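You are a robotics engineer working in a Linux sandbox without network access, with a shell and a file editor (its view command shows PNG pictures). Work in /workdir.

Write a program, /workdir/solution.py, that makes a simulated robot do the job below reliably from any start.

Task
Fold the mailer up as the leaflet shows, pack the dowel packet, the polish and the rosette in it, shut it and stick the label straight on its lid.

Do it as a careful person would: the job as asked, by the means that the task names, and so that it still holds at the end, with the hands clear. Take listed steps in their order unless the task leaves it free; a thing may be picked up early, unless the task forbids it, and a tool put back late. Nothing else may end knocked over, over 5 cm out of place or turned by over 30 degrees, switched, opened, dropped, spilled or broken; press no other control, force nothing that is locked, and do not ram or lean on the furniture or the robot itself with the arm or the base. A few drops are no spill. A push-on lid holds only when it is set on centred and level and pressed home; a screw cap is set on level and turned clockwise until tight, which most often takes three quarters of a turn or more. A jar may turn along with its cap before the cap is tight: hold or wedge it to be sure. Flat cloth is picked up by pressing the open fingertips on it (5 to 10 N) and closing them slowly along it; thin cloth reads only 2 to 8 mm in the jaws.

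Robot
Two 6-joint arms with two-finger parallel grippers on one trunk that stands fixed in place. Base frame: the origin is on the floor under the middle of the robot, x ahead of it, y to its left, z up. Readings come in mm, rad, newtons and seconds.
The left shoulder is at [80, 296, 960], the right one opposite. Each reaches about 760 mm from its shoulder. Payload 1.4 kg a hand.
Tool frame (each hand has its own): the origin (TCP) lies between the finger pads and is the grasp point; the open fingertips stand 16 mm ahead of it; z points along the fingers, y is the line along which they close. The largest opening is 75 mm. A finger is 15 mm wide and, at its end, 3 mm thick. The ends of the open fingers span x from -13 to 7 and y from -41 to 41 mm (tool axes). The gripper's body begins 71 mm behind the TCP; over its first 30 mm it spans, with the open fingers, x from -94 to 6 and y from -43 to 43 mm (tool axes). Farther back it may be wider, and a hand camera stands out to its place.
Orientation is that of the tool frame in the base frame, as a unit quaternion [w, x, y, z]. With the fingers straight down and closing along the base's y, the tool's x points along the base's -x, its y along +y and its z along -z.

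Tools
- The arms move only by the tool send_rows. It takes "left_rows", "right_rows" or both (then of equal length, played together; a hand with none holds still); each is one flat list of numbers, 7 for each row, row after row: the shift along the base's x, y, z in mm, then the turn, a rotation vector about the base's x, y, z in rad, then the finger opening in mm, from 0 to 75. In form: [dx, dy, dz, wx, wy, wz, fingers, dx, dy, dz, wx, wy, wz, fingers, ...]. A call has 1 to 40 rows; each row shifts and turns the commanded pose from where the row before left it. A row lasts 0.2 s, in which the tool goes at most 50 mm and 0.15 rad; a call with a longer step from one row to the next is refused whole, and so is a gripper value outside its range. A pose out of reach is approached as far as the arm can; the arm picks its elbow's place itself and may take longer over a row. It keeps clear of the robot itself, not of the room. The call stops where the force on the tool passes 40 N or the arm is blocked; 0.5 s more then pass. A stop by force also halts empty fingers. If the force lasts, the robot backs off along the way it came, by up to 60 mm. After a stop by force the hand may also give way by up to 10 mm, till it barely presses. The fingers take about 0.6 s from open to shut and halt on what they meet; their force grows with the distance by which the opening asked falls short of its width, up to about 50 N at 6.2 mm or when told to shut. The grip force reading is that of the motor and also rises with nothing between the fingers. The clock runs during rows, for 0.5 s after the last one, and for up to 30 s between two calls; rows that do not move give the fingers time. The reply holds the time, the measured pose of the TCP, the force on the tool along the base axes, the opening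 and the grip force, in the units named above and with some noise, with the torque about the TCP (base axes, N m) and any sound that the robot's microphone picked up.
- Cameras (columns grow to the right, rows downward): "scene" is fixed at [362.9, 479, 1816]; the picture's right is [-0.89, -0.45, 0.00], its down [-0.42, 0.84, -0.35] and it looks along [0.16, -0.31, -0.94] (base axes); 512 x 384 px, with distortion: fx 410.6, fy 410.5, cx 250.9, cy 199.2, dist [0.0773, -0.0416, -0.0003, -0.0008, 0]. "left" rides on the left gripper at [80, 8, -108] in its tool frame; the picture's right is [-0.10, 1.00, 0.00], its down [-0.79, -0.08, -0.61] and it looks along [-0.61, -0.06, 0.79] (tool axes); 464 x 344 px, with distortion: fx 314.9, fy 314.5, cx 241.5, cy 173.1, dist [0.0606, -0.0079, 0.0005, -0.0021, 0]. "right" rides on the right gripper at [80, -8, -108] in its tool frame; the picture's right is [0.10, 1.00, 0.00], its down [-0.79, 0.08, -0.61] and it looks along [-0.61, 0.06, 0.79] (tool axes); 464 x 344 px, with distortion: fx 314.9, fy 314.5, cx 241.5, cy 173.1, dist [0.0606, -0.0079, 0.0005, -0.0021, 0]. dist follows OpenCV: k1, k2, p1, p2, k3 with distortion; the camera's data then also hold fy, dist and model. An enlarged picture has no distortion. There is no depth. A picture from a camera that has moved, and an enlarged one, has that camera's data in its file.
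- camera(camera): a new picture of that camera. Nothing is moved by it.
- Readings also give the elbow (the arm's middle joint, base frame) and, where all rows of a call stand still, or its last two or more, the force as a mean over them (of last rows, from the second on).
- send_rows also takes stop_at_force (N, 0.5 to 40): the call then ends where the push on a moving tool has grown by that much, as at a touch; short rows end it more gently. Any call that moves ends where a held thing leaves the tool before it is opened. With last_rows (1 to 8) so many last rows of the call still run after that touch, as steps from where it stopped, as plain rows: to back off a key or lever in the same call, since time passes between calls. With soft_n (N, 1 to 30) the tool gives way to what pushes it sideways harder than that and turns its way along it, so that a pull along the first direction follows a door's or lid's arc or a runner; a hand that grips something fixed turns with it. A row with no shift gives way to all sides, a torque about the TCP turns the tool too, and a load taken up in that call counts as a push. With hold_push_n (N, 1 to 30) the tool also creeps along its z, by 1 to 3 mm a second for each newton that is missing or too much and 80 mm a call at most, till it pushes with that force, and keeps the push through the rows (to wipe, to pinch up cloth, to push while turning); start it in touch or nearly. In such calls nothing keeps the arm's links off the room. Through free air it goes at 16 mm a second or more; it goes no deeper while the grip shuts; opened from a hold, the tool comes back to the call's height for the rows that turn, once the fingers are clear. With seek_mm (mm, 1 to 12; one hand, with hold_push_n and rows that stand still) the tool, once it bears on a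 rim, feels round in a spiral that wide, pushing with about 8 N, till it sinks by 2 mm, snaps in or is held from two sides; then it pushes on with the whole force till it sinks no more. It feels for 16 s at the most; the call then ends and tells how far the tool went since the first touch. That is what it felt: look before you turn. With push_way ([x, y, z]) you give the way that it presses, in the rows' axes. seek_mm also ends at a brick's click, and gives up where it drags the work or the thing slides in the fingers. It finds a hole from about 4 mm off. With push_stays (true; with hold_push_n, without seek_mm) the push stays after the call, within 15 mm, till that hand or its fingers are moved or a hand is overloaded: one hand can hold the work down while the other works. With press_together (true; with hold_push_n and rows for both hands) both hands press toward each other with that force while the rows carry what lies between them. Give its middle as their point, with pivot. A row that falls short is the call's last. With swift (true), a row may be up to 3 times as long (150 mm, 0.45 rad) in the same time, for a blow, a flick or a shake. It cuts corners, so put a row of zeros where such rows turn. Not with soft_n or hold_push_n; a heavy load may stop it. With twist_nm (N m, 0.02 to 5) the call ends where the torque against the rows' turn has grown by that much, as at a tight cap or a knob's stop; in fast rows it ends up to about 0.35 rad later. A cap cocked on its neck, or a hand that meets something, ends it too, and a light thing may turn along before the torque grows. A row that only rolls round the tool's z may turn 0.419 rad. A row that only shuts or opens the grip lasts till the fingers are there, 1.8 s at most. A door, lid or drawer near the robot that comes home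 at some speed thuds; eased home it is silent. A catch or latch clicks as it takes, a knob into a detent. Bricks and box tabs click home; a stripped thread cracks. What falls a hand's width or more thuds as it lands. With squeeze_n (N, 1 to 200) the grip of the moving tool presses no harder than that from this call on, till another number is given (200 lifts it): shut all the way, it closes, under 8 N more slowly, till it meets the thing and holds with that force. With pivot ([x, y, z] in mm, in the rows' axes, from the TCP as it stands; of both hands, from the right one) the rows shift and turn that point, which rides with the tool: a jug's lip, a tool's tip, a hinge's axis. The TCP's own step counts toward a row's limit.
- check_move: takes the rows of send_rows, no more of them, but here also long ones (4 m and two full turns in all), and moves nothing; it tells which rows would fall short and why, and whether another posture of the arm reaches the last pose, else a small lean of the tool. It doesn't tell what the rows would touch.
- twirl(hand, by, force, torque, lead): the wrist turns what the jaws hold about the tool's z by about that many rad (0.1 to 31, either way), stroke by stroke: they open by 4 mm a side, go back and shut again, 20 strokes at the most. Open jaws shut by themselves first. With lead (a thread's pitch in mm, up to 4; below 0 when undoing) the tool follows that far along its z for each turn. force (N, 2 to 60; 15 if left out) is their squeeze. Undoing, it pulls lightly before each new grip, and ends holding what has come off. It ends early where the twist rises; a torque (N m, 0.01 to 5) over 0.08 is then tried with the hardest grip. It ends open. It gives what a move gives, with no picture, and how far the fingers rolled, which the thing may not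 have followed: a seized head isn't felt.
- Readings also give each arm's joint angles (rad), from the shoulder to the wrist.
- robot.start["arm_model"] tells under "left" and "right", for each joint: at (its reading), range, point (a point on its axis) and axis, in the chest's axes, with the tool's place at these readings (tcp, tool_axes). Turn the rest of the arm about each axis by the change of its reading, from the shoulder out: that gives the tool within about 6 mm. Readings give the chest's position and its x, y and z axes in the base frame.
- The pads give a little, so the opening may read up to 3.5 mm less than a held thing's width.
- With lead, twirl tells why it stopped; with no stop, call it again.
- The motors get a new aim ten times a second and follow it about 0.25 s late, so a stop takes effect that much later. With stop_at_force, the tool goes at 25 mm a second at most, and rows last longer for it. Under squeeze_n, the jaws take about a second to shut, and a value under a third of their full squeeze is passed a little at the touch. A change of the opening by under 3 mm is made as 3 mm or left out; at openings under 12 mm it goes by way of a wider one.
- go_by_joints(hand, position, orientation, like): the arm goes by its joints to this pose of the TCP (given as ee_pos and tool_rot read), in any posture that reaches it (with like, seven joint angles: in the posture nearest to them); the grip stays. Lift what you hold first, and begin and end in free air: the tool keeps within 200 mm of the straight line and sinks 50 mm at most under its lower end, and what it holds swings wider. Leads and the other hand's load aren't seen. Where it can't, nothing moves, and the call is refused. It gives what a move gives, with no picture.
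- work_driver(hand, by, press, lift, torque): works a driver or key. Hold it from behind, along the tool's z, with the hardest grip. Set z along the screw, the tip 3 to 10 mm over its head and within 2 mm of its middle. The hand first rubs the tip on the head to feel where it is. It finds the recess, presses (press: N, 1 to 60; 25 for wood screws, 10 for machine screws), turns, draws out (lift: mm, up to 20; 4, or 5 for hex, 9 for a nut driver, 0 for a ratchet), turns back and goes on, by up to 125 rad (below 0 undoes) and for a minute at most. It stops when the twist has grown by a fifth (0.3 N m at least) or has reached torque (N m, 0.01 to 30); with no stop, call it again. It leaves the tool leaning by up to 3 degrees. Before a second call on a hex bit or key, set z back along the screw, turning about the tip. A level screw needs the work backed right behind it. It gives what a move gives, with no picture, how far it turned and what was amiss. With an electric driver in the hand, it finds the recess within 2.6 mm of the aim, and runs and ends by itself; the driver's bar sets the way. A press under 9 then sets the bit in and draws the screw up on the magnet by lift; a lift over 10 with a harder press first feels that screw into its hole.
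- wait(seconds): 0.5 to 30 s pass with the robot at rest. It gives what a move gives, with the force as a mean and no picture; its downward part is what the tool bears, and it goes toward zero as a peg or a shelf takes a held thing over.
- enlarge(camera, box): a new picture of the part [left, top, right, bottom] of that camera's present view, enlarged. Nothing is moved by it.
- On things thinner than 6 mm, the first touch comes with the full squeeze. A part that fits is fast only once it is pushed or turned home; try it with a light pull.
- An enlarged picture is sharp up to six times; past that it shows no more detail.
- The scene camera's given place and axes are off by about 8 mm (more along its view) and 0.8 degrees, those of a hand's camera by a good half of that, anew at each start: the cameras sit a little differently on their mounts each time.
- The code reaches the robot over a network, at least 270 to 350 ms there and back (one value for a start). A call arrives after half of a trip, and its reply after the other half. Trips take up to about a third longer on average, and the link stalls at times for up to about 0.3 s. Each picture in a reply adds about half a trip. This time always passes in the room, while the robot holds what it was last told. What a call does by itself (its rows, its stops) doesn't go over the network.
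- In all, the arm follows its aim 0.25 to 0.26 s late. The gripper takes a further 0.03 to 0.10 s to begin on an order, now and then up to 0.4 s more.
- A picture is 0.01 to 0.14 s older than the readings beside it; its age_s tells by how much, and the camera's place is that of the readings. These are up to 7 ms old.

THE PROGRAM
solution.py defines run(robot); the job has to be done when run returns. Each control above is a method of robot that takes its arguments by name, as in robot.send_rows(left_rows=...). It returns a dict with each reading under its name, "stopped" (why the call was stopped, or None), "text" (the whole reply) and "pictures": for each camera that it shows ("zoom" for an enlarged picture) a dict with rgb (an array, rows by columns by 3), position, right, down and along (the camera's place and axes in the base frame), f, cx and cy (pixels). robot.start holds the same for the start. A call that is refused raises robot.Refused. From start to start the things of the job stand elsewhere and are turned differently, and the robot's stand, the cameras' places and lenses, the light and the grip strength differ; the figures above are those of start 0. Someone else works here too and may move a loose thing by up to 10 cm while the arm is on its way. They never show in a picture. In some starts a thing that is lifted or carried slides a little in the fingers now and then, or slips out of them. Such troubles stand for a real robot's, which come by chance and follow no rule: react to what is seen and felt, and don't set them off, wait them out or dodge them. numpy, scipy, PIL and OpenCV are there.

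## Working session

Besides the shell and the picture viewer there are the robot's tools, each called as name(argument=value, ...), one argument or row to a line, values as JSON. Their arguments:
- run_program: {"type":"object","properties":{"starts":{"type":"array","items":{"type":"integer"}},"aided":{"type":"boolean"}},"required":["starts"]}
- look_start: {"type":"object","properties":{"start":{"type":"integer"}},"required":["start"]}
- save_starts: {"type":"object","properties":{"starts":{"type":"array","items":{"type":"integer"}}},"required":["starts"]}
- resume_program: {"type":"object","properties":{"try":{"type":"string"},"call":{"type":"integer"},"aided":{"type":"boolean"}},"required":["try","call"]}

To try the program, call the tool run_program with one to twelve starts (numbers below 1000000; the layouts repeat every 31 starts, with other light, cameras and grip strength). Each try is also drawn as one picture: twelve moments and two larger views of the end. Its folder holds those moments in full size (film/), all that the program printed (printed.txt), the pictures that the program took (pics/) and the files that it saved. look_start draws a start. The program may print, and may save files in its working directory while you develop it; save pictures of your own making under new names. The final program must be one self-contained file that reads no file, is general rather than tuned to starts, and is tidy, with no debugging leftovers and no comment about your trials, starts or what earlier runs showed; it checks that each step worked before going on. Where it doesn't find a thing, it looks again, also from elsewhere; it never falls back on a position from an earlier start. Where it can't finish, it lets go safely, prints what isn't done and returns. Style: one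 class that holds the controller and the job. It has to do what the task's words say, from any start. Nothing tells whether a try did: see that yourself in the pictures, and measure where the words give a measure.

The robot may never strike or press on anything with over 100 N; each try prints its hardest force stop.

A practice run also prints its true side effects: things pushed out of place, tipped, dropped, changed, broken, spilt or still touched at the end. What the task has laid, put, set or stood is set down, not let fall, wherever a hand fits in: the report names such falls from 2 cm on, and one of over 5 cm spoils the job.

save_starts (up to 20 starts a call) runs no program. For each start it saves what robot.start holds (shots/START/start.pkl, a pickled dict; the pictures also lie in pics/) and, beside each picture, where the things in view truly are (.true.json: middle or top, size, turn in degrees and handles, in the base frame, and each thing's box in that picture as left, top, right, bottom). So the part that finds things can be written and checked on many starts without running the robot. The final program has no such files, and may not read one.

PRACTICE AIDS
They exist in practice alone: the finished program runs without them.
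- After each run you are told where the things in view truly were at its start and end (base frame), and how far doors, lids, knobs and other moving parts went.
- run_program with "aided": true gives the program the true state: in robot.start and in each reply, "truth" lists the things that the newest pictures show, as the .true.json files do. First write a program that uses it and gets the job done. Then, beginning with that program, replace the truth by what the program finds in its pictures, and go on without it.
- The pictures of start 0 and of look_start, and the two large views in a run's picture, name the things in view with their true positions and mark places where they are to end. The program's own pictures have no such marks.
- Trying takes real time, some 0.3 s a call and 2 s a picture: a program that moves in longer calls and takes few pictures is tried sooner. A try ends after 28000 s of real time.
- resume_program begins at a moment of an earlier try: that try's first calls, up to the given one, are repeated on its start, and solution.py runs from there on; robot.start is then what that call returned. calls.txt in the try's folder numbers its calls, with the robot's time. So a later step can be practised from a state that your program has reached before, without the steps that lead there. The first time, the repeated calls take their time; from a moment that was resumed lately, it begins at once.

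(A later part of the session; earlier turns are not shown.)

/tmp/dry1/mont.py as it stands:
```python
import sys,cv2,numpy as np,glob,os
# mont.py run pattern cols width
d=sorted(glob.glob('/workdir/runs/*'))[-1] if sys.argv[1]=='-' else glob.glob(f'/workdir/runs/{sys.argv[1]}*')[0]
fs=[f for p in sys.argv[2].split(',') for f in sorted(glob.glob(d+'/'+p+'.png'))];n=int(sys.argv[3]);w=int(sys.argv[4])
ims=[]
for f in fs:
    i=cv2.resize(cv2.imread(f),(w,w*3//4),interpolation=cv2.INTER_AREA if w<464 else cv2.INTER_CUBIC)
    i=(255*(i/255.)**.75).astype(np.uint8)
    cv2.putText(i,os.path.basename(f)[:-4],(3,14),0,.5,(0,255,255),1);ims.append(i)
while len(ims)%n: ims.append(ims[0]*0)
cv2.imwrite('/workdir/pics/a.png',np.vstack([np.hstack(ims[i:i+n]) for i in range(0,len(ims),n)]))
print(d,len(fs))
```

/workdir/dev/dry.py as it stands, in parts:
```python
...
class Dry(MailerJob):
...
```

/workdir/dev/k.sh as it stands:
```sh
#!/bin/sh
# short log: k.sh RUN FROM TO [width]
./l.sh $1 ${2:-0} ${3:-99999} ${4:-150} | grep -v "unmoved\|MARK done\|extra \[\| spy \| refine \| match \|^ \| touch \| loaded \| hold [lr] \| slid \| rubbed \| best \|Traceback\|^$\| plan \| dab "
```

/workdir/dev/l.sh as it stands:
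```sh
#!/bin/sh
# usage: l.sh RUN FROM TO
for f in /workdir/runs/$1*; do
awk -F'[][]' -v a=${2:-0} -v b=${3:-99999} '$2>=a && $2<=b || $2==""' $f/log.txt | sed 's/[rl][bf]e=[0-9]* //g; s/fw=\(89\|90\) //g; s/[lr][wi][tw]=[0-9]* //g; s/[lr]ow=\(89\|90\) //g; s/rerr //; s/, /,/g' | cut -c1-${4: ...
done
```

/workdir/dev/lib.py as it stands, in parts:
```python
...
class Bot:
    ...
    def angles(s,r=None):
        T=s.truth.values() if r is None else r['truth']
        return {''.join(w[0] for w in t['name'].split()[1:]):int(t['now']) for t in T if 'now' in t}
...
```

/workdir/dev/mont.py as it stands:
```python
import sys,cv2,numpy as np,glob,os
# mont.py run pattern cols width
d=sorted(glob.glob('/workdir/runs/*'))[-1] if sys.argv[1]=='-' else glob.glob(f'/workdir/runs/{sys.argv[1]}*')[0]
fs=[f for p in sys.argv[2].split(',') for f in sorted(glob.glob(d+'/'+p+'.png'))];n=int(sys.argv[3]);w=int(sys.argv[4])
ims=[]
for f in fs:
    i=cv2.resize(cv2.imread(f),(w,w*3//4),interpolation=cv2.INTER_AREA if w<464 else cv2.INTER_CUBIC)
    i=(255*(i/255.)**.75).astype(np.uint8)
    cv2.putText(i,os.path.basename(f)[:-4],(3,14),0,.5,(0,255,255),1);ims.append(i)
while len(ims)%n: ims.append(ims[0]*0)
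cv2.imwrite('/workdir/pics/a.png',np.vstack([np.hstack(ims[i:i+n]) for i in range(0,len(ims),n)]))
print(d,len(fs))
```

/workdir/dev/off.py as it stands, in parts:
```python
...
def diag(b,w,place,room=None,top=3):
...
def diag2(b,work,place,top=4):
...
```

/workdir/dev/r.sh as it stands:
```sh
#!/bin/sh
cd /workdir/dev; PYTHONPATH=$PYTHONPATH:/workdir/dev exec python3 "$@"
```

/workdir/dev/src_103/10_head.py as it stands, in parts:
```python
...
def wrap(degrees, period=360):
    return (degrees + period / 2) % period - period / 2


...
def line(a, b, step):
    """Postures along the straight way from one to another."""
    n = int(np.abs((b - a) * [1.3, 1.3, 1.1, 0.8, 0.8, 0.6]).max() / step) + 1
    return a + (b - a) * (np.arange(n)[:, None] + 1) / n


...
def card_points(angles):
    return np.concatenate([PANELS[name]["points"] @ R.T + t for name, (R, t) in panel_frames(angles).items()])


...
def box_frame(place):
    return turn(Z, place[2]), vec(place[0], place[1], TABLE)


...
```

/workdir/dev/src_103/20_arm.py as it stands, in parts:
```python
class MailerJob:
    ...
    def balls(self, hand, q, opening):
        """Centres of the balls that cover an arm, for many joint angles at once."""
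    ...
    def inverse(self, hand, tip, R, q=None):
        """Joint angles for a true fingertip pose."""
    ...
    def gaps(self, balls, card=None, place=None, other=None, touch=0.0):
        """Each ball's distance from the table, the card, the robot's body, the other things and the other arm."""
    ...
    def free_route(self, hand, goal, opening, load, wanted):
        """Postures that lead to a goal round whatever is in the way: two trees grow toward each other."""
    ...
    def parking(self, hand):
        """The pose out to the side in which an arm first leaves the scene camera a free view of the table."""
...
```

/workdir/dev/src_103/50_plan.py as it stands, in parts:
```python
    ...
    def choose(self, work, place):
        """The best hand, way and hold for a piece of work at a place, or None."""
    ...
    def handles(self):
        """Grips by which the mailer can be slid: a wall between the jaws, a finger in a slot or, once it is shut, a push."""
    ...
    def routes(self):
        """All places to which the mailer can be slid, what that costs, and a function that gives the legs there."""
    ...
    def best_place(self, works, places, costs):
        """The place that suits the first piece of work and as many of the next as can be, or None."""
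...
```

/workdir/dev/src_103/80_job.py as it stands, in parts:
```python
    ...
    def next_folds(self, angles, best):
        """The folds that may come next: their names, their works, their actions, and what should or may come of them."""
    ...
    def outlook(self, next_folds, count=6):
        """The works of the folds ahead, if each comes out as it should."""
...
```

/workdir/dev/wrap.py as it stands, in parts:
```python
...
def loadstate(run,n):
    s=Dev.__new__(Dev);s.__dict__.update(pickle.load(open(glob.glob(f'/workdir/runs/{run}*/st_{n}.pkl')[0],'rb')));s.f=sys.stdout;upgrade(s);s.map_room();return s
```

```bash
cd /workdir/dev; cat > /tmp/t8.py <<'E'
from dry import *
s=loadstate('103_start70',223);b=Dry(s,quiet=False)
print(b.place,b.best,b.tries)
for bw in (75,80,83):
    a={**b.angles,'back wall':bw}
    folds=b.next_folds(a,b.best);w=folds[0][1]();p=b.choose(w,b.place)
    print(bw,folds[0][0],p and p['score'],len(w['holds']['tip']),w['cost'].min(),w['gap'].max())
    if not p: diag(b,w,b.place,top=2)
E
./r.sh /tmp/t8.py 2>&1 | tail -30;  ./k.sh 103_start66 56 330 260
```

```text
[456.88132628 154.61649109 -85.10570279] {'front wall': np.float64(19.329248913846826), 'back wall': np.float64(82.74515217258956), 'lid': np.float64(11.425297145319208), 'tuck': 0.0, 'left front ear': 0.0, 'right front ear': 0.0, 'left back ear': 0.0, 'right back ear': 0.0, 'left wing': 0.0, 'right wing': 0.0, 'left outer wall': 0.0, 'right outer wall': 0.0, 'left wall top': 0.0, 'right wall top': 0.0, 'left inner wall': 0.0, 'right inner wall': 0.0} Counter({'lift the lid': 1, 'slide': 1, 'tip up the blank': 1, 'pull up the back wall': 1, 'raise the back wall': 1, 'slot': 0})
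75 raise the front wall None 1400 0.0 7.0
left 24 (2.0, -75, (35, 0), 0, 1) gap 25.2 stop 3 ball 7 [-4.0, 5.0, -38.0, 1.0, 10.0] at [  79. -111.   41.] slack 0.62 stop 12 joint 3
left 56 (3.5, -30, (35, 0), 15, 1) gap 18.8 stop 14 ball 40 (2, 1.0, 64, 44) at [158.  35. 169.] slack 0.45 stop 13 joint 3
  holds for right 236 of 1400
right 29 (5.5, -75, (35, 0), 35, -1) gap 17.6 stop 14 ball 40 (2, 1.0, 64, 44) at [111.  34. 214.] slack 0.61 stop 14 joint 3
right 59 (5.5, -30, (35, 0), 35, -1) gap 5.5 stop 14 ball 40 (2, 1.0, 64, 44) at [ 63.  31. 216.] slack 0.37 stop 14 joint 2
  holds for left 462 of 1400
80 raise the front wall None 1400 0.0 7.0
left 24 (2.0, -75, (35, 0), 0, 1) gap 16.9 stop 14 ball 29 [-44.0, 40.0, -101.0, 0.0, 17.0] at [119.  26. 114.] slack 0.62 stop 12 joint 3
left 6 (1.5, -75, (45, 45), 15, 1) gap 13.3 stop 2 ball 30 [-78.0, -40.0, -101.0, 0.0, 17.0] at [ 176. -176.   30.] slack 0.67 stop 0 joint 4
  holds for right 216 of 1400
right 29 (5.5, -75, (35, 0), 35, -1) gap 6.8 stop 14 ball 40 (2, 1.0, 64, 44) at [111.  34. 214.] slack 0.61 stop 14 joint 3
right 9 (3.5, -75, (45, 45), 35, -1) gap 4.0 stop 1 ball 42 (1, 1.0, 0, 46) at [ 194. -276.  172.] slack 0.63 stop 1 joint 3
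  holds for left 437 of 1400
83 raise the front wall None 1400 0.0 7.0
left 6 (1.5, -75, (45, 45), 15, 1) gap 13.3 stop 2 ball 30 [-78.0, -40.0, -101.0, 0.0, 17.0] at [ 176. -176.   30.] slack 0.67 stop 0 joint 4
left 16 (1.5, -75, (45, 20), 15, 1) gap 13.3 stop 2 ball 30 [-78.0, -40.0, -101.0, 0.0, 17.0] at [ 176. -176.   30.] slack 0.67 stop 0 joint 4
  holds for right 215 of 1400
right 9 (3.5, -75, (45, 45), 35, -1) gap 4.0 stop 1 ball 42 (1, 1.0, 0, 46) at [ 194. -276.  172.] slack 0.63 stop 1 joint 3
right 19 (3.5, -75, (45, 20), 35, -1) gap 4.0 stop 1 ball 42 (1, 1.0, 0, 46) at [ 194. -276.  172.] slack 0.63 stop 1 joint 3
  holds for left 421 of 1400
[56] seen [356.6,164.1,-81.3]  | true  (([362.0,164.0,743.0],-81.0),([358.0,164.0,741.0],-81.0)) 0.1
[56] MARK STEP find the blank t 152.9
[56] fold lift the lid 3.6
[75] up l tipM [-30.5,137.4,121.1] err [-3.5,-28.0,-20.9] 8.1 F [-0.1,3.1,-0.8] g 70.0
[76] peek l=4 | in ([362.0,164.0,743.0],-81.0)
[78] FAILURE the left hand cannot reach [587. 226. 786.] ['fold_tray','fold_once','carry_out','scoop','move','trace','inverse']
[82] seen [356.5,164.3,-81.3] bw=3 | true  (([362.0,164.0,743.0],-81.0),([358.0,164.0,742.0],-81.0)) 0.6
[82] fold lift the lid 4.6
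[99] up l tipM [-28.4,157.9,128.2] err [-1.4,-7.5,-14.3] 2.9 F [0.5,5.2,1.5] g 70.3
[100] peek bw=13 l=36 t=4 | in ([362.0,164.0,743.0],-81.0)
[108] seen [356.6,164.3,-81.3] bw=1 l=10 | true l=11 t=0 (([362.0,164.0,743.0],-81.0),([358.0,164.0,742.0],-81.0)) 2.0
[108] MARK lift the lid t 323.7
[108] fold tip up the blank None
[110] target [326.6,209.3,203.7] 68.6 ('left',11,[327.0,209.0,-156.0],[-55.0,0.0,5.0])
[130] seen [330.9,214.5,-154.4] bw=1 l=11 | true fw=0 (([333.0,209.0,743.0],-154.0),([332.0,213.0,742.0],-154.0)) 0.2
[130] MARK relocated t 431.6
[130] fold tip up the blank 5.8
[148] peek fw=46 bw=12 l=33 t=2 | in ([322.0,233.0,797.0],-154.0)
[155] seen [330.2,216.1,-155.7] fw=16 l=15 | true row=-1 riw=-1 bw=0 rwt=-1 l=15 t=1 (([333.0,211.0,743.0],-155.0),([331.0,214.0,742.0],-155.0)) 3.6
[155] MARK tip up the blank t 510.2
[155] fold pull up the back wall 8.8
[168] lifted r tipM [24.9,188.0,100.6] err [0.4,2.6,-3.4] 0.9 F [0.0,0.3,-1.5] g 24.5
[169] pinched r tipM [25.1,194.6,90.8] err [0.6,1.2,-4.2] 0.4 F [-0.2,-0.4,1.0] g 2.1
[175] peek fw=16 row=0 riw=-1 bw=65 rwt=-1 l=29 t=-4 | in ([333.0,211.0,743.0],-155.0)
[182] seen [330.1,215.6,-155.7] fw=16 bw=31 l=12 | true fw=16 (([333.0,210.0,743.0],-155.0),([331.0,214.0,741.0],-155.0)) 1.0
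[182] MARK pull up the back wall t 599.9
[182] fold raise the back wall 9.3
[210] peek fw=16 bw=142 l=37 lbe=-13 t=0 | in ([332.0,211.0,743.0],-155.0)
[215] seen [329.2,216.0,-155.8] fw=16 bw=82 l=20 | true fw=16 t=0 (([332.0,211.0,743.0],-155.0),([331.0,214.0,742.0],-155.0)) 1.0
[215] MARK raise the back wall t 691.6
[215] fold raise the front wall None
[216] target [449.2,171.0,24.2] -6.9 ('left',11,[344.0,201.0,-81.0],[0.0,31.0,182.0])
[230] seen [339.0,194.3,-80.9] fw=17 bw=80 l=20 | true (([344.0,194.0,743.0],-81.0),([340.0,194.0,741.0],-81.0)) 0.6
[230] target [449.2,171.0,24.2] -6.9 ('left',15,[444.0,164.0,24.0],[15.0,38.0,183.0])
[244] seen [445.3,154.2,23.6] fw=17 bw=78 l=17 | true  (([446.0,157.0,743.0],24.0),([447.0,153.0,741.0],24.0)) 1.7
[244] MARK relocated t 827.8
[244] fold raise the front wall None
[245] target [325.3,154.2,113.6] 36.9 ('right',13,[325.0,154.0,114.0],[28.0,51.0,184.0])
[263] seen [328.7,152.7,113.7] fw=17 bw=77 l=18 | true row=0 (([326.0,151.0,743.0],114.0),([330.0,152.0,741.0],114.0)) 0.2
[263] MARK relocated t 931.5
[263] fold raise the front wall -3.8
[286] peek fw=140 lfe=-7 bw=76 l=17 t=1 | in ([326.0,150.0,743.0],114.0)
[303] FAILURE the mailer cannot be made out ['fold_tray','fold_once','check','inspect']
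[309] seen [415.3,-200.3,80.0] fw=106 bw=26 l=16 | true fw=80 lfe=-1 low=0 l=16 t=0 (([397.0,-201.0,777.0],80.0),([401.0,-202.0,779.0],80.0)) 3.4
[309] fold turn in the left back ear 1.2
[328] FAILURE the mailer cannot be made out ['check','inspect']
job.Failure: the mailer cannot be made out
```

```bash
cd /workdir/dev; ./l.sh 103_start66 263 304 200 | grep -v unmoved | cut -c1-200 | awk 'NR<6 || NR>18'; python3 mont.py 103_start66 'p0286s,p0292s,p0293s,p0294s,p0295s,p0296s' 3 400; ls ../runs/103_start66/p0{28,29,30}*.png | xargs -n1 basename | tr '\n' ' '; sed -n 284,296p ../runs/103_start66/calls.txt | cut -c1-200
```

```text
[263] match 1 83.8 373.9 []
[263] seen [328.7,152.7,113.7] fw=17 bw=77 l=18 | true row=0 (([326.0,151.0,743.0],114.0),([330.0,152.0,741.0],114.0)) 0.2
[263] MARK relocated t 931.5
[263] fold raise the front wall -3.8
[263] plan left (5.5,75,(35,0),35,-1) -3.8 [-134.9,-0.5,4.9] [0.6,-0.4,-0.7] [0.6,-0.2,0.7] 0.0 19.5
[282] [137] plan [ 0.   2.2 -2.3] extra [0.1 1.8 0.8] l tipM [-76.0,-28.4,32.4] err [-1.0,-1.4,0.2] 0.7 F [-0.6,-6.2,1.1] g 0.0
[283] [151] plan [ 0.   1.5 -2.8] extra [0.3 1.9 1. ] l tipM [-76.3,-24.8,29.3] err [-1.3,-4.7,4.1] 1.1 F [0.6,-4.1,5.6] g 0.0
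[284] [166] plan [ 0.   0.8 -3.1] extra [-0.3  2.2 -0.3] l tipM [-80.5,-26.3,25.7] err [-5.5,-11.1,9.2] 2.7 F [1.9,-5.0,7.8] g 0.0
[285] [166] plan [ 0.   0.8 -3.1] extra [-0.9  2.  -2. ] l tipM [-80.4,-25.6,25.0] err [-5.4,-10.5,8.5] 2.6 F [2.4,-4.7,9.8] g 0.0
[286] peek fw=140 lfe=-7 bw=76 l=17 t=1 | in ([326.0,150.0,743.0],114.0)
[289] MARK done t 1002.8
[295] match 1 56.3 189.5 ['back wall']
[297] match 2 51.1 479.0 ['front wall']
[299] match 3 44.1 131.6 ['front wall']
[301] match 4 36.9 -252.9 ['front wall']
[303] match 5 32.1 -679.5 ['front wall']
[303] FAILURE the mailer cannot be made out ['fold_tray','fold_once','check','inspect']
  File "/workdir/dev/wrap.py",line 88,in go_on
    s.persist(step);s.mark('STEP '+name)
    ~~~~~~~~~^^^^^^
  File "/workdir/dev/job.py",line 2817,in persist
    raise failure
  File "/workdir/dev/job.py",line 2808,in persist
    self.check()
    ~~~~~~~~~~^^
  File "/workdir/dev/wrap.py",line 104,in check
    t=time.process_time();s.inspect(*outcomes);s.say('seen',s.place,' '.join(f'{short(n)}={a:.0f}' for n,a in s.angles.items() if abs(a)>.5),'| true',s.tang(),s.tplace(),round(time.process_time()-t,1)
                          ~~~~~~~~~^^^^^^^^^^^
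  File "/workdir/dev/job.py",line 1402,in inspect
    raise Failure("the mailer cannot be made out")
job.Failure: the mailer cannot be made out

/workdir/runs/103_start66 5
p0286s.png p0291s.png p0292s.png p0293s.png p0294s.png p0295s.png p0297r.png p0299r.png p0301r.png p0303r.png p0305s.png p0306s.png p0307s.png p0308s.png p0309s.png 284 984.8 s send_rows
285 986.6 s send_rows
286 986.9 s enlarge
287 992.5 s send_rows
288 999.5 s send_rows
289 1002.8 s send_rows
290 1010.8 s send_rows
291 1011.1 s enlarge
292 1011.7 s enlarge
293 1012.3 s enlarge
294 1012.8 s enlarge
295 1013.7 s enlarge
296 1026.2 s send_rows
```

```bash
cd /workdir/dev; sed -n 120,289p src/20_arm.py
```

```text
        return q

    def joints(self, hand):
        """The motors' angles, steadied with the reading of the TCP."""
        q = np.array(self.now[hand + "_joint angles"], float)[JOINTS]
        p, _, points, axes = self.forward(hand, q)
        J = cross(axes, p - points).T
        return q + J.T @ np.linalg.solve(J @ J.T + 200 ** 2 * np.eye(3), self.now[hand + "_ee_pos"] - p)

    def links(self, hand):
        return self.joints(hand) - PLAY * self.way[hand]

    def pose(self, hand):
        return self.true_pose(hand, self.links(hand))[:2]

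    def goal(self, hand):
        return self.true_pose(hand, self.aim[hand])[:2]

    def width(self, hand):
        return self.now[hand + "_gripper_width"]

    # ---------------------------------------------------------------- motion

    def call(self, name, **args):
        try:
            reply = getattr(self.robot, name)(**args)
        except self.robot.Refused as refusal:
            self.aim = {hand: self.links(hand) for hand in SIDES}
            raise Failure(f"the robot refused a call ({refusal})") from None
        if "left_ee_pos" in reply:
            self.now = reply
            self.clicks += "click" in reply["text"]
        return reply

    def play(self, hand, plan, **options):
        """Send a list of (commanded joint angles, opening); tells whether the hand got to its end."""
        for first in range(0, len(plan), 40):
            commands, openings = zip((self.command[hand], None), *plan[first:first + 40])
            poses = [self.forward(hand, command)[:2] for command in commands]
            rows = [float(value) for (p0, R0), (p1, R1), opening in zip(poses, poses[1:], openings[1:])
                    for value in (*(p1 - p0), *log(R1 @ R0.T), opening)]
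            reply = self.call("send_rows", **{hand + "_rows": rows}, **options)
            self.command[hand], self.grip[hand] = commands[-1], openings[-1]
            if reply["stopped"]:
                # A stop makes both arms slack, so one that was pressing has to press again.
                other = OTHER[hand]
                command, aim = self.command[other], self.aim[other]
                self.resync(hand)
                self.resync(other)
                if np.abs(command - aim).max() > 0.07:
                    self.aim[other] = aim
                    self.play(other, [(q, self.grip[other]) for q in np.linspace(self.command[other], command, 10)[1:]])
                return False
            if short := re.search(r"out of reach.*?row (\d+).*?short by ([\d.]+) mm", reply["text"]):
                row = int(short[1])
                share = min(float(short[2]) / (np.linalg.norm(poses[row][0] - poses[row - 1][0]) + 0.1), 1)
                self.resync(hand)
                self.command[hand] = commands[row] + (commands[row - 1] - commands[row]) * share
                return False
        return True

    def resync(self, hand):
        self.command[hand], self.aim[hand] = self.joints(hand), self.links(hand)
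        self.doubt[hand][:6, :6] += np.diag((4 * DOUBT[:6]) ** 2)

    def burden(self, hand, q):
        """How the joints' friction scales with the weight that they bear in a posture."""
        return np.r_[1, (0.05, 0.6, 0.85) + np.abs(levers(*self.forward(hand, q))) / (400, 700, 330), 1, 1]

    def track(self, hand, path):
        """Commands that take the joints along (angles, opening, force), ahead of their friction, and ease out."""
        plan, last, at = [], self.command[hand], self.links(hand)
        lead = np.clip((last - at) / (self.friction[hand] * self.burden(hand, at) + PLAY), -1, 1)
        for q, grip, force in path:
            friction, moves = self.friction[hand] * self.burden(hand, q), np.abs(q - at) > DEADBAND
            self.way[hand] = np.where(moves, np.sign(q - at), self.way[hand])
            lead, at = np.where(moves, self.way[hand], lead), np.where(moves, q, at)
            steps = [at + lead * (friction + PLAY)]
            if force is not None:
                J = self.true_pose(hand, q)[2][:3]
                give = J.T @ force / STIFFNESS
                give += np.where(np.abs(q - self.aim[hand]) > 4e-4, lead, np.tanh(give / 0.005)) * (friction + PLAY)
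                steps = [q + give * MOST_LAG / max(np.linalg.norm(J @ give), MOST_LAG)]
            if not plan and np.abs(steps[0] - q + self.aim[hand] - last).max() > 0.01:
                steps.insert(0, steps[0] - q + self.aim[hand])
            for step in steps:
                (p0, R0), (p1, R1) = self.forward(hand, last)[:2], self.forward(hand, step)[:2]
                n = int(max(np.linalg.norm(p1 - p0) / 46, np.linalg.norm(log(R1 @ R0.T)) / 0.135)) + 1
                plan += [(last + (step - last) * (i + 1) / n, grip) for i in range(n)]
                last = step
            self.aim[hand] = q
        before = plan[-2][0] if len(plan) > 1 else self.command[hand]
        return plan[:-1] + [(before + share * (last - before), plan[-1][1]) for share in (0.55, 0.85, 1, 1)]

    def learn_friction(self, hand, before, most=np.inf):
        """After a move through free air, the joints' lags show their friction and where the command truly stands.

        If the hand ends more than so many mm off its goal, it is the command that is in doubt."""
        if np.linalg.norm(self.pose(hand)[0] - self.goal(hand)[0]) > most:
            self.doubt[hand][:6, :6] += np.diag((10 * DOUBT[:6]) ** 2)
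        q, way = self.joints(hand), self.way[hand]
        burden, inverse = way * self.burden(hand, q), np.linalg.inv(self.true_pose(hand, q)[2])
        surplus = self.command[hand] - q - burden * self.friction[hand]
        k = (np.abs(q - before) > 0.002) | (way * surplus > 0)
        H, P = np.c_[inverse, np.diag(burden)][k], self.doubt[hand] + np.diag(DRIFT ** 2)
        noise = inverse[k] * (DOUBT[:6] / 3) ** 2 @ inverse[k].T + 0.0025 ** 2 * np.eye(k.sum())
        gain = P @ H.T @ np.linalg.inv(H @ P @ H.T + noise)
        change = gain @ surplus[k]
        self.command[hand], self.doubt[hand] = self.command[hand] - inverse @ change[:6], P - gain @ H @ P
        self.friction[hand] = np.clip(self.friction[hand] + change[6:], 0.4 * FRICTION, 2 * FRICTION)

    def trace(self, hand, stops, step):
        """Joint path along straight lines through stops of (tip, axes, opening, force); None keeps a value."""
        q, grip, path = self.aim[hand], self.grip[hand], []
        p0, R0 = self.goal(hand)
        for stop in stops:
            p1, R1, opening, force = (*stop, None, None, None)[:4]
            p1, R1 = p0 if p1 is None else p1, R0 if R1 is None else R1
            start, grip = grip, grip if opening is None else float(opening)
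            spin = log(R1 @ R0.T)
            n = int(max(np.linalg.norm(p1 - p0) / step, np.linalg.norm(spin) / min(0.12, step / 100),
                        abs(grip - start) / (2 * step))) + 1
            for u in (np.arange(n) + 1) / n:
                q = self.inverse(hand, p0 + (p1 - p0) * u, exp(spin * u) @ R0, q)
                path.append((q, start + (grip - start) * u, force))
            p0, R0 = p1, R1
        return path

    def move(self, hand, *stops, step=15.0, exact=None, rest=0, **options):
        """Go through some stops; tells whether nothing stopped the hand."""
        before, error, plan = self.joints(hand), self.error(hand), self.track(hand, self.trace(hand, stops, step))
        free = self.play(hand, plan + plan[-1:] * (1 if exact else rest), **options)
        return free and (not exact or self.error(hand) < error + 11 and self.settle(hand, before, exact))

    def error(self, hand):
        (p, R), (goal, axes) = self.pose(hand), self.goal(hand)
        return np.linalg.norm(np.r_[p - goal, 50 * log(R @ axes.T)])

    def settle(self, hand, before, exact):
        """Correct a move till the tips are within so many mm of their goal; if they are held up, take that back."""
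        friction, doubt, shift = self.friction[hand], self.doubt[hand].copy(), 0
        for again in (True, True, True, False):
            command = self.command[hand]
            self.learn_friction(hand, before)
            before, shift = self.joints(hand), shift + command - self.command[hand]
            if self.error(hand) < (exact if again else exact + 3):
                return True
            if not again:
                self.friction[hand], self.doubt[hand], self.command[hand] = friction, doubt, self.command[hand] + shift
            if not self.play(hand, self.track(hand, [(self.aim[hand], self.grip[hand], None)])):
                break
        self.note("NOT SETTLED", hand, self.error(hand))
        return False

    def map_room(self, without=None):
        """Work out how far each place over the table is from all that stands on it, but for the mailer."""
        groups = [thing["points"] for name, thing in self.things.items() if name != without]
        index = np.round((np.concatenate([self.clutter, self.feeder, *groups]) - GRID[0, 0]) / (2 * CELL)).astype(int)
        free = np.ones((*GRID[::2, ::2].shape[:2], 64), bool)
        free[tuple(index[((index >= 0) & (index < free.shape)).all(1)].T)] = free[-1, -1, -1] = False
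        self.room = 2 * CELL * distance_transform_edt(free).astype(np.float32) - 2

    def clearance(self, points, stand=STAND[0]):
        """How far points are from the robot's stand and from the things on the table."""
        x, y, z = np.moveaxis(points, -1, 0)
        plate = np.hypot(np.maximum(x - stand, 0), np.maximum(z - 865, 0))
        feet = np.hypot(np.maximum(np.hypot(x - 60, np.abs(y) - 300) - 76, 0), np.maximum(z - 985, 0))
        index = np.moveaxis(points - GRID[0, 0], -1, 0) / (2 * CELL)
        return np.min([plate, feet, map_coordinates(self.room, index, order=1, mode="nearest")], 0)
```

View /workdir/pics/a.png

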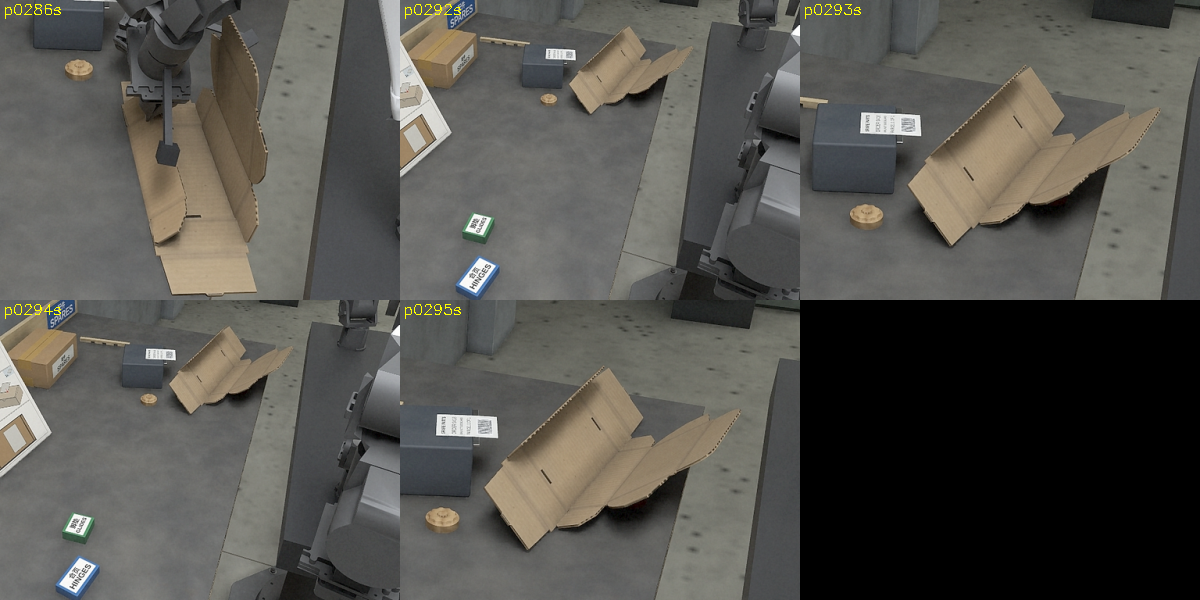

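```bash
cd /workdir/dev; sed -n 289,400p src/20_arm.py | sed -n 18,200p; grep "hold [lr]" ../runs/103_start66/log.txt | tail -1
```

```text
    def free_route(self, hand, goal, opening, load, wanted):
        """Postures that lead to a goal round whatever is in the way: two trees grow toward each other."""
        start, around = self.aim[hand], self.surroundings(hand)
        low, high = self.chain[hand]["range"].T + [[0.1], [-0.1]]
        low[2] += 0.45

        def spare(q):
            return self.gaps(self.balls(hand, q, opening), *around) - load * (np.arange(len(RADII)) < 2)

        def advance(a, b):
            q = line(a, b, 0.035)
            needs = [np.minimum(gap + 40 * np.abs(q - end).max(1)[:, None], margin) for end, gap in ends]
            blocked = (spare(q) < np.minimum(*needs)).any(1)
            return np.r_[[a], q][blocked.argmax() * 3 // 4] if blocked.any() else b

        def backed(q, scatter):
            _, R, J = self.true_pose(hand, q)
            shift = self.rng.random(2) @ [Z, -R[:, 2]] + self.rng.normal(0, 0.25, 3)
            return q + scatter * np.clip(np.linalg.solve(J, np.r_[70 * shift, self.rng.normal(0, 0.06, 3)]), -0.6, 0.6)

        ends, trees = [(end, spare(end) - 1.5) for end in (start, goal)], ([[start]], [[goal]])
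        for i in range(900):
            margin = np.interp(i, (100, 500), (wanted, 11))
            if i % 4 < 2:
                tree = trees[1 - i % 2]
                target = backed(tree[self.rng.integers(len(tree))][-1], min(i, 1))
            else:
                target = start + (goal - start) * self.rng.random() + self.rng.normal((0, -0.4, 0, 0.25, 0, 0), 0.3)
            target, halves = np.clip(target, low, high), []
            for tree in trees[::1 if i % 2 else -1]:
                route = min(tree, key=lambda route: np.abs(route[-1] - target).sum())
                halves.append(route + [advance(route[-1], target)])
                target = halves[-1][-1]
                if np.abs(target - route[-1]).max() > 0.02:
                    tree.append(halves[-1])
            if np.array_equal(halves[0][-1], halves[1][-1]):
                route, short = (halves[0] + halves[1][-2::-1])[::1 if i % 2 else -1], [start]
                while len(route) > 1:
                    skip = next((n for n in range(len(route) - 1, 1, -1) if advance(route[0], route[n]) is route[n]), 1)
                    route = route[skip:]
                    short.append(route[0])
                return short
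        raise Failure(f"the {hand} arm finds no free way")

    def travel(self, hand, goal, opening=None, load=0.0):
        """Go by the joints through free air; a load reaches that far round the fingertips."""
        opening = self.grip[hand] if opening is None else opening
        for margin in (25, 45, 60):
            route = self.free_route(hand, goal, opening, load, margin)
            self.away = [other for other in self.away if other != hand] + [hand]
            path = [(q, opening, None) for a, b in zip(route, route[1:]) for q in line(a, b, 0.075)]
            plan, before = self.track(hand, path), self.joints(hand)
            empty = self.width(hand) < self.grip[hand] + 3
            if self.play(hand, plan + plan[-1:], **dict(squeeze_n=200) if empty else {}):
                return self.learn_friction(hand, before, 25)
        raise Failure(f"the {hand} arm met something on its way")

    def go(self, hand, tip, R, opening=None, load=0.0):
        self.travel(hand, self.inverse(hand, tip, R), opening, load)

    def parking(self, hand):
        """The pose out to the side in which an arm first leaves the scene camera a free view of the table."""
        eye, zone = self.scene_pose()[0], GRID[::8, ::8].reshape(-1, 3)
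        sights = unit(zone[(np.abs(zone[:, :2] - (450, 0)) < (260, 540)).all(1)] - eye)
        for angle in (63, 80, 97, 114):
            R = turn(Z, -angle * SIDES[hand])
            pose = self.chain[hand]["foot"] + 270 * R[:, 0], R @ DOWN
            balls = self.balls(hand, self.solve(hand, *pose)[0], 75) - eye
            if (np.linalg.norm(cross(sights[:, None], balls), axis=-1) < RADII + 15).any(1).mean() < 0.03:
                break
        return pose

    def park(self, *hands):
        """Take these hands aside, the one that moved last first."""
        for hand in [hand for hand in self.away[::-1] if hand in hands]:
            try:
                self.go(hand, *self.parking(hand))
            except Failure:
                tip, R = self.pose(hand)
                self.move(hand, (tip + 35 * (Z - R[:, 2]),), step=8)
                self.go(hand, *self.parking(hand))
            self.away.remove(hand)
            self.fix[hand][6:9] -= self.corrected[hand]
            self.corrected[hand] = 0 * Z

[268] hold r tipM [-140.9, 5.2, -3.5] err [-6.0, 5.7, -8.3] rerr 1.9 F [0.6, -0.6, 19.8] g 0.0
```

```bash
cd /workdir/dev; cat > /tmp/t9.py <<'E'
from dry import *
s=loadstate('103_start66',289)
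h='right';print(s.away,s.place,s.angles['front wall'])
goal=s.inverse(h,*s.parking(h))
route=s.free_route(h,goal,s.grip[h],0.,25)
q=np.array([x for a,b in zip(route,route[1:]) for x in line(a,b,0.075)])
M,o=box_frame(s.place)
B=s.balls(h,q,0.)
for name,a in (('old',s.angles),('new',{**s.angles,'front wall':80})):
    G=s.gaps(B,cKDTree(card_points(a)),s.place)
    print(name,G.min(1).round()[:22],G.argmin(1)[:22])
print(((B[:22:2,0]-o)@M).round())
E
./r.sh /tmp/t9.py; sed -n 287,290p ../runs/103_start66/calls.txt
```

```text
['right'] [328.73718652 152.72637627 113.72571514] 17.31742386114215
old [ 38.  48.  42.  39.  36.  63.  90.  98.  89.  83.  82.  86.  94. 106.
 123. 129. 134. 143. 146. 142. 138. 134.] [30  1  1  1  1  1  1  8  4  0  0  0  1  1  1  0  0  0 39 39 39 39]
new [ 38.  48.  42.  39.  36.  63.  90.  98.  89.  83.  82.  86.  94. 106.
 123. 129. 134. 143. 146. 142. 138. 134.] [30  1  1  1  1  1  1  8  4  0  0  0  1  1  1  0  0  0 39 39 39 39]
[[-162.   20.   61.]
 [-163.   27.   95.]
 [-165.   37.  129.]
 [-219.   27.  131.]
 [-273.   26.  135.]
 [-327.   33.  139.]
 [-378.   48.  144.]
 [-426.   71.  149.]
 [-469.  102.  156.]
 [-507.  138.  163.]
 [-537.  179.  171.]]
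287 992.5 s send_rows
288 999.5 s send_rows
289 1002.8 s send_rows
290 1010.8 s send_rows
```

```bash
cd /workdir/dev; python3 - <<'E'
import cv2
im=cv2.imread('/workdir/runs/103_start66/film.png');print(im.shape)
a=cv2.imread('/workdir/runs/103_start66/p0286s.png');b=cv2.imread('/workdir/runs/103_start66/p0291s.png')
import numpy as np
top=im[200:600]
cv2.imwrite('/workdir/pics/a.png',np.vstack([top,cv2.resize(np.hstack([a,b]),(1280,480))]))
E
grep -n "^\[26[3-9]\]\|^\[27[0-5]\]" ../runs/103_start66/log.txt | cut -c1-200
```

```text
(1000, 1280, 3)
140:[263] match 1 83.8 373.9 []
141:[263] seen [328.7, 152.7, 113.7] fw=17 bw=77 l=18 | true row=0 riw=0 rwt=0 rbe=0 (([326.0, 151.0, 743.0], 114.0), ([330.0, 152.0, 741.0], 114.0)) 0.2
142:[263] MARK relocated t 931.5
143:[263] fold raise the front wall -3.8
144:[263] plan left (5.5, 75, (35, 0), 35, -1) -3.8 [-134.9, -0.5, 4.9] [0.6, -0.4, -0.7] [0.6, -0.2, 0.7] 0.0 19.5
145:[266] refine right [0.8, 0.3, -0.1] 107.8 132
146:[268] hold r tipM [-140.9, 5.2, -3.5] err [-6.0, 5.7, -8.3] rerr 1.9 F [0.6, -0.6, 19.8] g 0.0
147:[270] refine left [2.0, -0.2, -2.0] 64.2 85
148:[272] [17] plan [0.  0.  0.1] extra [0. 0. 0.] l tipM [-73.1, -99.6, 3.7] err [1.9, -3.0, -1.9] rerr 0.3 F [-0.1, -3.4, -0.7] g 0.0
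149:[273] [25] plan [0.  0.4 0.9] extra [-0.3  0.4  0.2] l tipM [-73.9, -98.6, 5.1] err [1.1, -3.4, -0.5] rerr 0.3 F [0.8, -4.1, -1.0] g 0.0
150:[274] [35] plan [0.  1.3 1.8] extra [-0.5  0.8  0.2] l tipM [-73.8, -93.6, 15.9] err [1.2, -1.6, 0.7] rerr 0.1 F [0.5, -5.8, -0.9] g 0.0
151:[275] [45] plan [0.  2.2 2.2] extra [-0.8  1.  -0.1] l tipM [-74.3, -88.7, 23.1] err [0.7, -2.2, -0.3] rerr 0.4 F [1.6, -6.6, -1.9] g 0.0
```

View /workdir/pics/a.png

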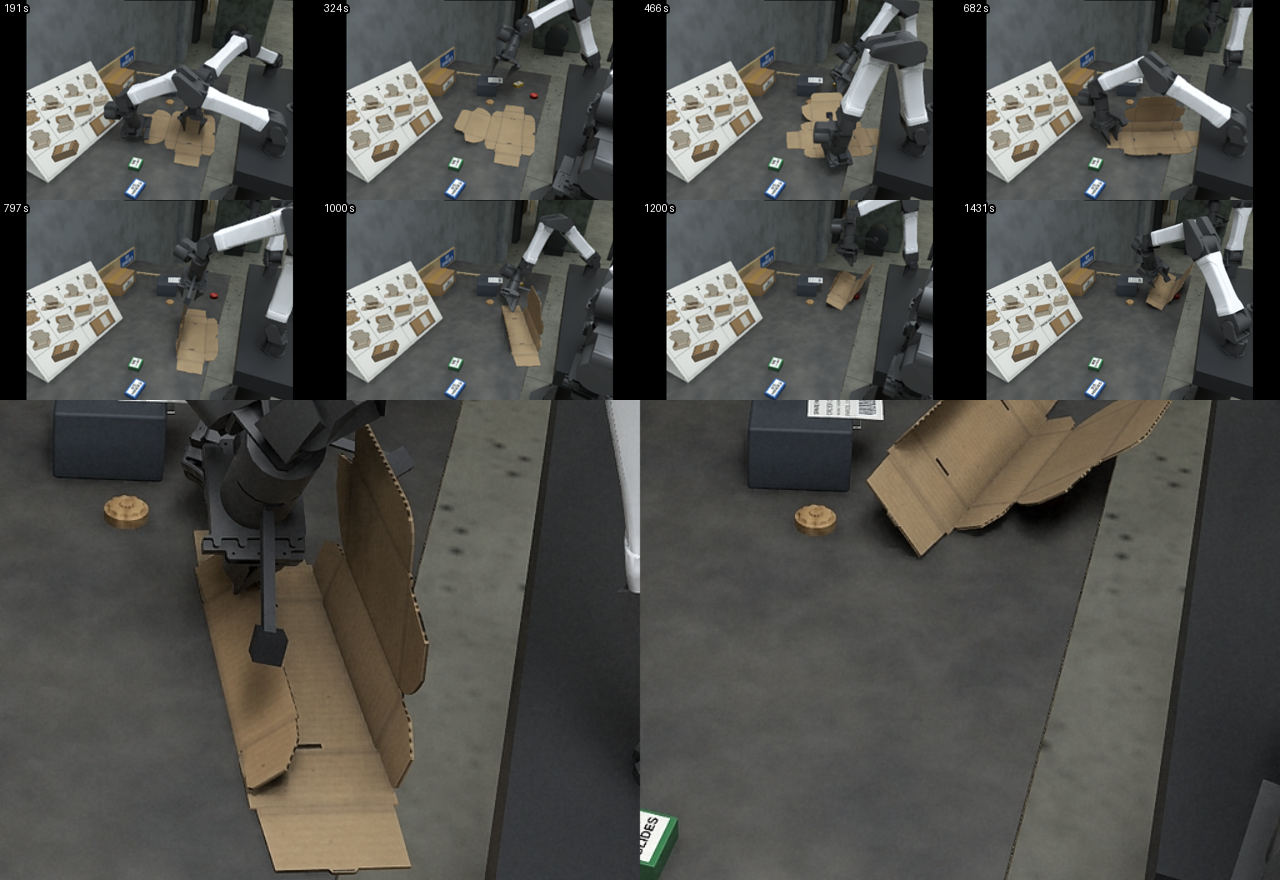

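```bash
cd /workdir/dev; cat > /tmp/t8.py <<'E'
from dry import *
s=loadstate('103_start70',223);b=Dry(s,quiet=False)
print(b.edge,b.feeder.mean(0))
w=b.next_folds(b.angles,b.best)[0][1]()
diag2(b,w,b.place,3)
for P in ([471.6,157,-93.1],[471.6,157,-85.1],[457,155,-93.1]):
    p=b.choose(w,np.array(P));print(P,p and (p['hand'],p['score'],p['settings'],p['press']))
t=time.time();places,costs,leg=b.routes();print(len(places),time.time()-t,[ (g['tip'].round().tolist(),g['opening']) for g in b.handles()])
print(places.min(0),places.max(0))
works=b.outlook(b.next_folds)
print(b.best_place(works,places,costs),time.time()-t)
E
./r.sh /tmp/t8.py 2>&1 | tail -30; grep " best " ../runs/103_start{70,66,69}/log.txt
```

```text
286.0 [ 591.98080123 -178.7485661   781.21287129]
left (2.0, -75, (35, 0), 0, 1) apart 12.4 holder ball 33 worker stop,ball (np.int64(12), np.int64(33)) press 103.9 11.2 [167.  -2.   7.] [-0.65  0.3  -0.69]
left (1.5, -75, (45, 45), 15, 1) apart 10.9 holder ball 39 worker stop,ball (np.int64(14), np.int64(32)) press 22.1 11.2 [127.  32.   5.] [-0.73  0.04 -0.68]
left (1.5, -75, (45, 20), 15, 1) apart -2.5 holder ball 25 worker stop,ball (np.int64(14), np.int64(33)) press 22.1 11.2 [127.  32.   5.] [-0.73  0.04 -0.68]
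right (5.5, -75, (35, 0), 35, -1) apart 231.4 holder ball 49 worker stop,ball (np.int64(0), np.int64(40)) press 428.0 12.0 [-183.   11.    8.] [ 0.7   0.12 -0.71]
right (5.5, -30, (35, 0), 35, -1) apart 186.3 holder ball 49 worker stop,ball (np.int64(0), np.int64(40)) press 330.8 71.5 [-183.   11.    8.] [ 0.7   0.12 -0.71]
right (3.5, -75, (45, 20), 35, -1) apart 227.7 holder ball 39 worker stop,ball (np.int64(13), np.int64(20)) press 428.0 12.0 [-180.   -9.    8.] [ 0.66  0.26 -0.71]
[471.6, 157, -93.1] ('right', np.float64(-1.2486013321236769), (3.5, 75, (45, 45), 35, -1), np.float64(22.0))
[471.6, 157, -85.1] ('right', np.float64(-1.5871870324405366), (3.5, 75, (45, 45), 35, -1), np.float64(21.05393513299222))
[457, 155, -93.1] None
1 1.5443189144134521 [([0.0, 78.0, 183.0], 48), ([0.0, 78.0, 183.0], 48), ([-15.0, 78.0, 183.0], 48), ([-15.0, 78.0, 183.0], 48), ([15.0, 78.0, 183.0], 48), ([15.0, 78.0, 183.0], 48), ([-28.0, 78.0, 183.0], 48), ([28.0, 78.0, 183.0], 48)]
[456.88132628 154.61649109 -85.10570279] [456.88132628 154.61649109 -85.10570279]
    best -inf 6 1
None 19.83772373199463
../runs/103_start70/log.txt:[124] best 37.5 6 120
../runs/103_start70/log.txt:[180] best 62.6 6 120
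../runs/103_start70/log.txt:[224] best -inf 6 1
../runs/103_start70/log.txt:[226] best -inf 6 1
../runs/103_start70/log.txt:[228] best -inf 6 1
../runs/103_start70/log.txt:[230] best -inf 6 1
../runs/103_start70/log.txt:[232] best -inf 6 1
../runs/103_start70/log.txt:[234] best -inf 6 1
../runs/103_start66/log.txt:[110] best 62.5 6 120
../runs/103_start66/log.txt:[216] best -24.9 6 120
../runs/103_start66/log.txt:[245] best 32.7 6 120
../runs/103_start69/log.txt:[55] best 74.9 6 40
../runs/103_start69/log.txt:[197] best -inf 6 120
../runs/103_start69/log.txt:[199] best 33.7 6 120
```

```bash
cd /workdir/dev; cat > /tmp/t8.py <<'E'
from dry import *
s=loadstate(sys.argv[1],int(sys.argv[2]));b=Dry(s,quiet=False)
works=b.outlook(b.next_folds);w=works[0]
t=time.time();places,costs,leg=b.routes();print(len(places),time.time()-t,b.edge)
rng=np.random.default_rng(0);out=[]
for i in rng.permutation(len(places))[:900]:
    p=b.choose(w,places[i])
    if p: out.append((p['score'],*places[i][:2],wrap(places[i][2]),p['hand'][0],costs[i]))
print(len(out),time.time()-t)
for o in sorted(out,reverse=True)[:22]: print(np.round(o[:4]).tolist(),o[4],round(o[5]),end=' | ')
E
(./r.sh /tmp/t8.py 103_start66 215 > /tmp/a1.txt 2>&1 &); ./r.sh /tmp/t8.py 103_start70 179 > /tmp/a2.txt 2>&1; sleep 15; cat /tmp/a1.txt; echo; cat /tmp/a2.txt
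```

```text
7353 1.4144737720489502 246.0
599 216.41457343101501
[11.0, 479.0, 171.0, 24.0] l 1431 | [11.0, 464.0, 231.0, 32.0] l 1226 | [11.0, 464.0, 201.0, 32.0] l 1224 | [11.0, 464.0, 171.0, 32.0] l 1219 | [11.0, 449.0, 231.0, 39.0] l 1241 | [11.0, 329.0, 201.0, -148.0] r 377 | [11.0, 479.0, 186.0, 39.0] l 1208 | [11.0, 374.0, 216.0, 99.0] r 638 | [11.0, 374.0, 201.0, 99.0] r 642 | [11.0, 359.0, 126.0, 84.0] r 707 | [11.0, 344.0, 156.0, 92.0] r 676 | [11.0, 329.0, 66.0, 107.0] l 888 | [11.0, 329.0, 186.0, 92.0] r 671 | [11.0, 329.0, 231.0, 114.0] l 616 | [11.0, 374.0, 171.0, 99.0] r 651 | [11.0, 404.0, 216.0, 92.0] l 1027 | [11.0, 374.0, 216.0, 92.0] l 1000 | [11.0, 374.0, 81.0, 92.0] l 992 | [11.0, 359.0, 186.0, 99.0] l 642 | [11.0, 359.0, 111.0, 92.0] l 704 | [11.0, 344.0, 96.0, 92.0] l 708 | [11.0, 344.0, 81.0, 99.0] l 773 | 
12325 1.563122034072876 286.0
630 204.90798950195312
[11.0, 517.0, 187.0, 34.0] l 1127 | [11.0, 502.0, 187.0, 19.0] l 1159 | [11.0, 502.0, -8.0, 19.0] l 1251 | [11.0, 472.0, 112.0, 27.0] l 975 | [11.0, 502.0, 22.0, -3.0] l 1143 | [11.0, 487.0, 232.0, 27.0] l 1024 | [11.0, 487.0, 217.0, 19.0] l 1034 | [11.0, 502.0, 217.0, 19.0] l 1181 | [11.0, 517.0, 127.0, 34.0] l 1067 | [11.0, 487.0, 82.0, 34.0] l 969 | [11.0, 472.0, 232.0, 42.0] l 1216 | [11.0, 517.0, 97.0, 79.0] r 658 | [11.0, 472.0, 7.0, 64.0] r 1146 | [11.0, 442.0, 112.0, 79.0] r 476 | [11.0, 427.0, 127.0, 87.0] r 456 | [11.0, 427.0, 37.0, 72.0] r 525 | [11.0, 382.0, 157.0, 94.0] r 461 | [11.0, 367.0, 7.0, 64.0] r 582 | [11.0, 532.0, 7.0, -3.0] l 1343 | [11.0, 382.0, 7.0, 102.0] l 532 | [11.0, 367.0, 22.0, 102.0] l 523 | [11.0, 367.0, 7.0, 102.0] l 560 | 
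```

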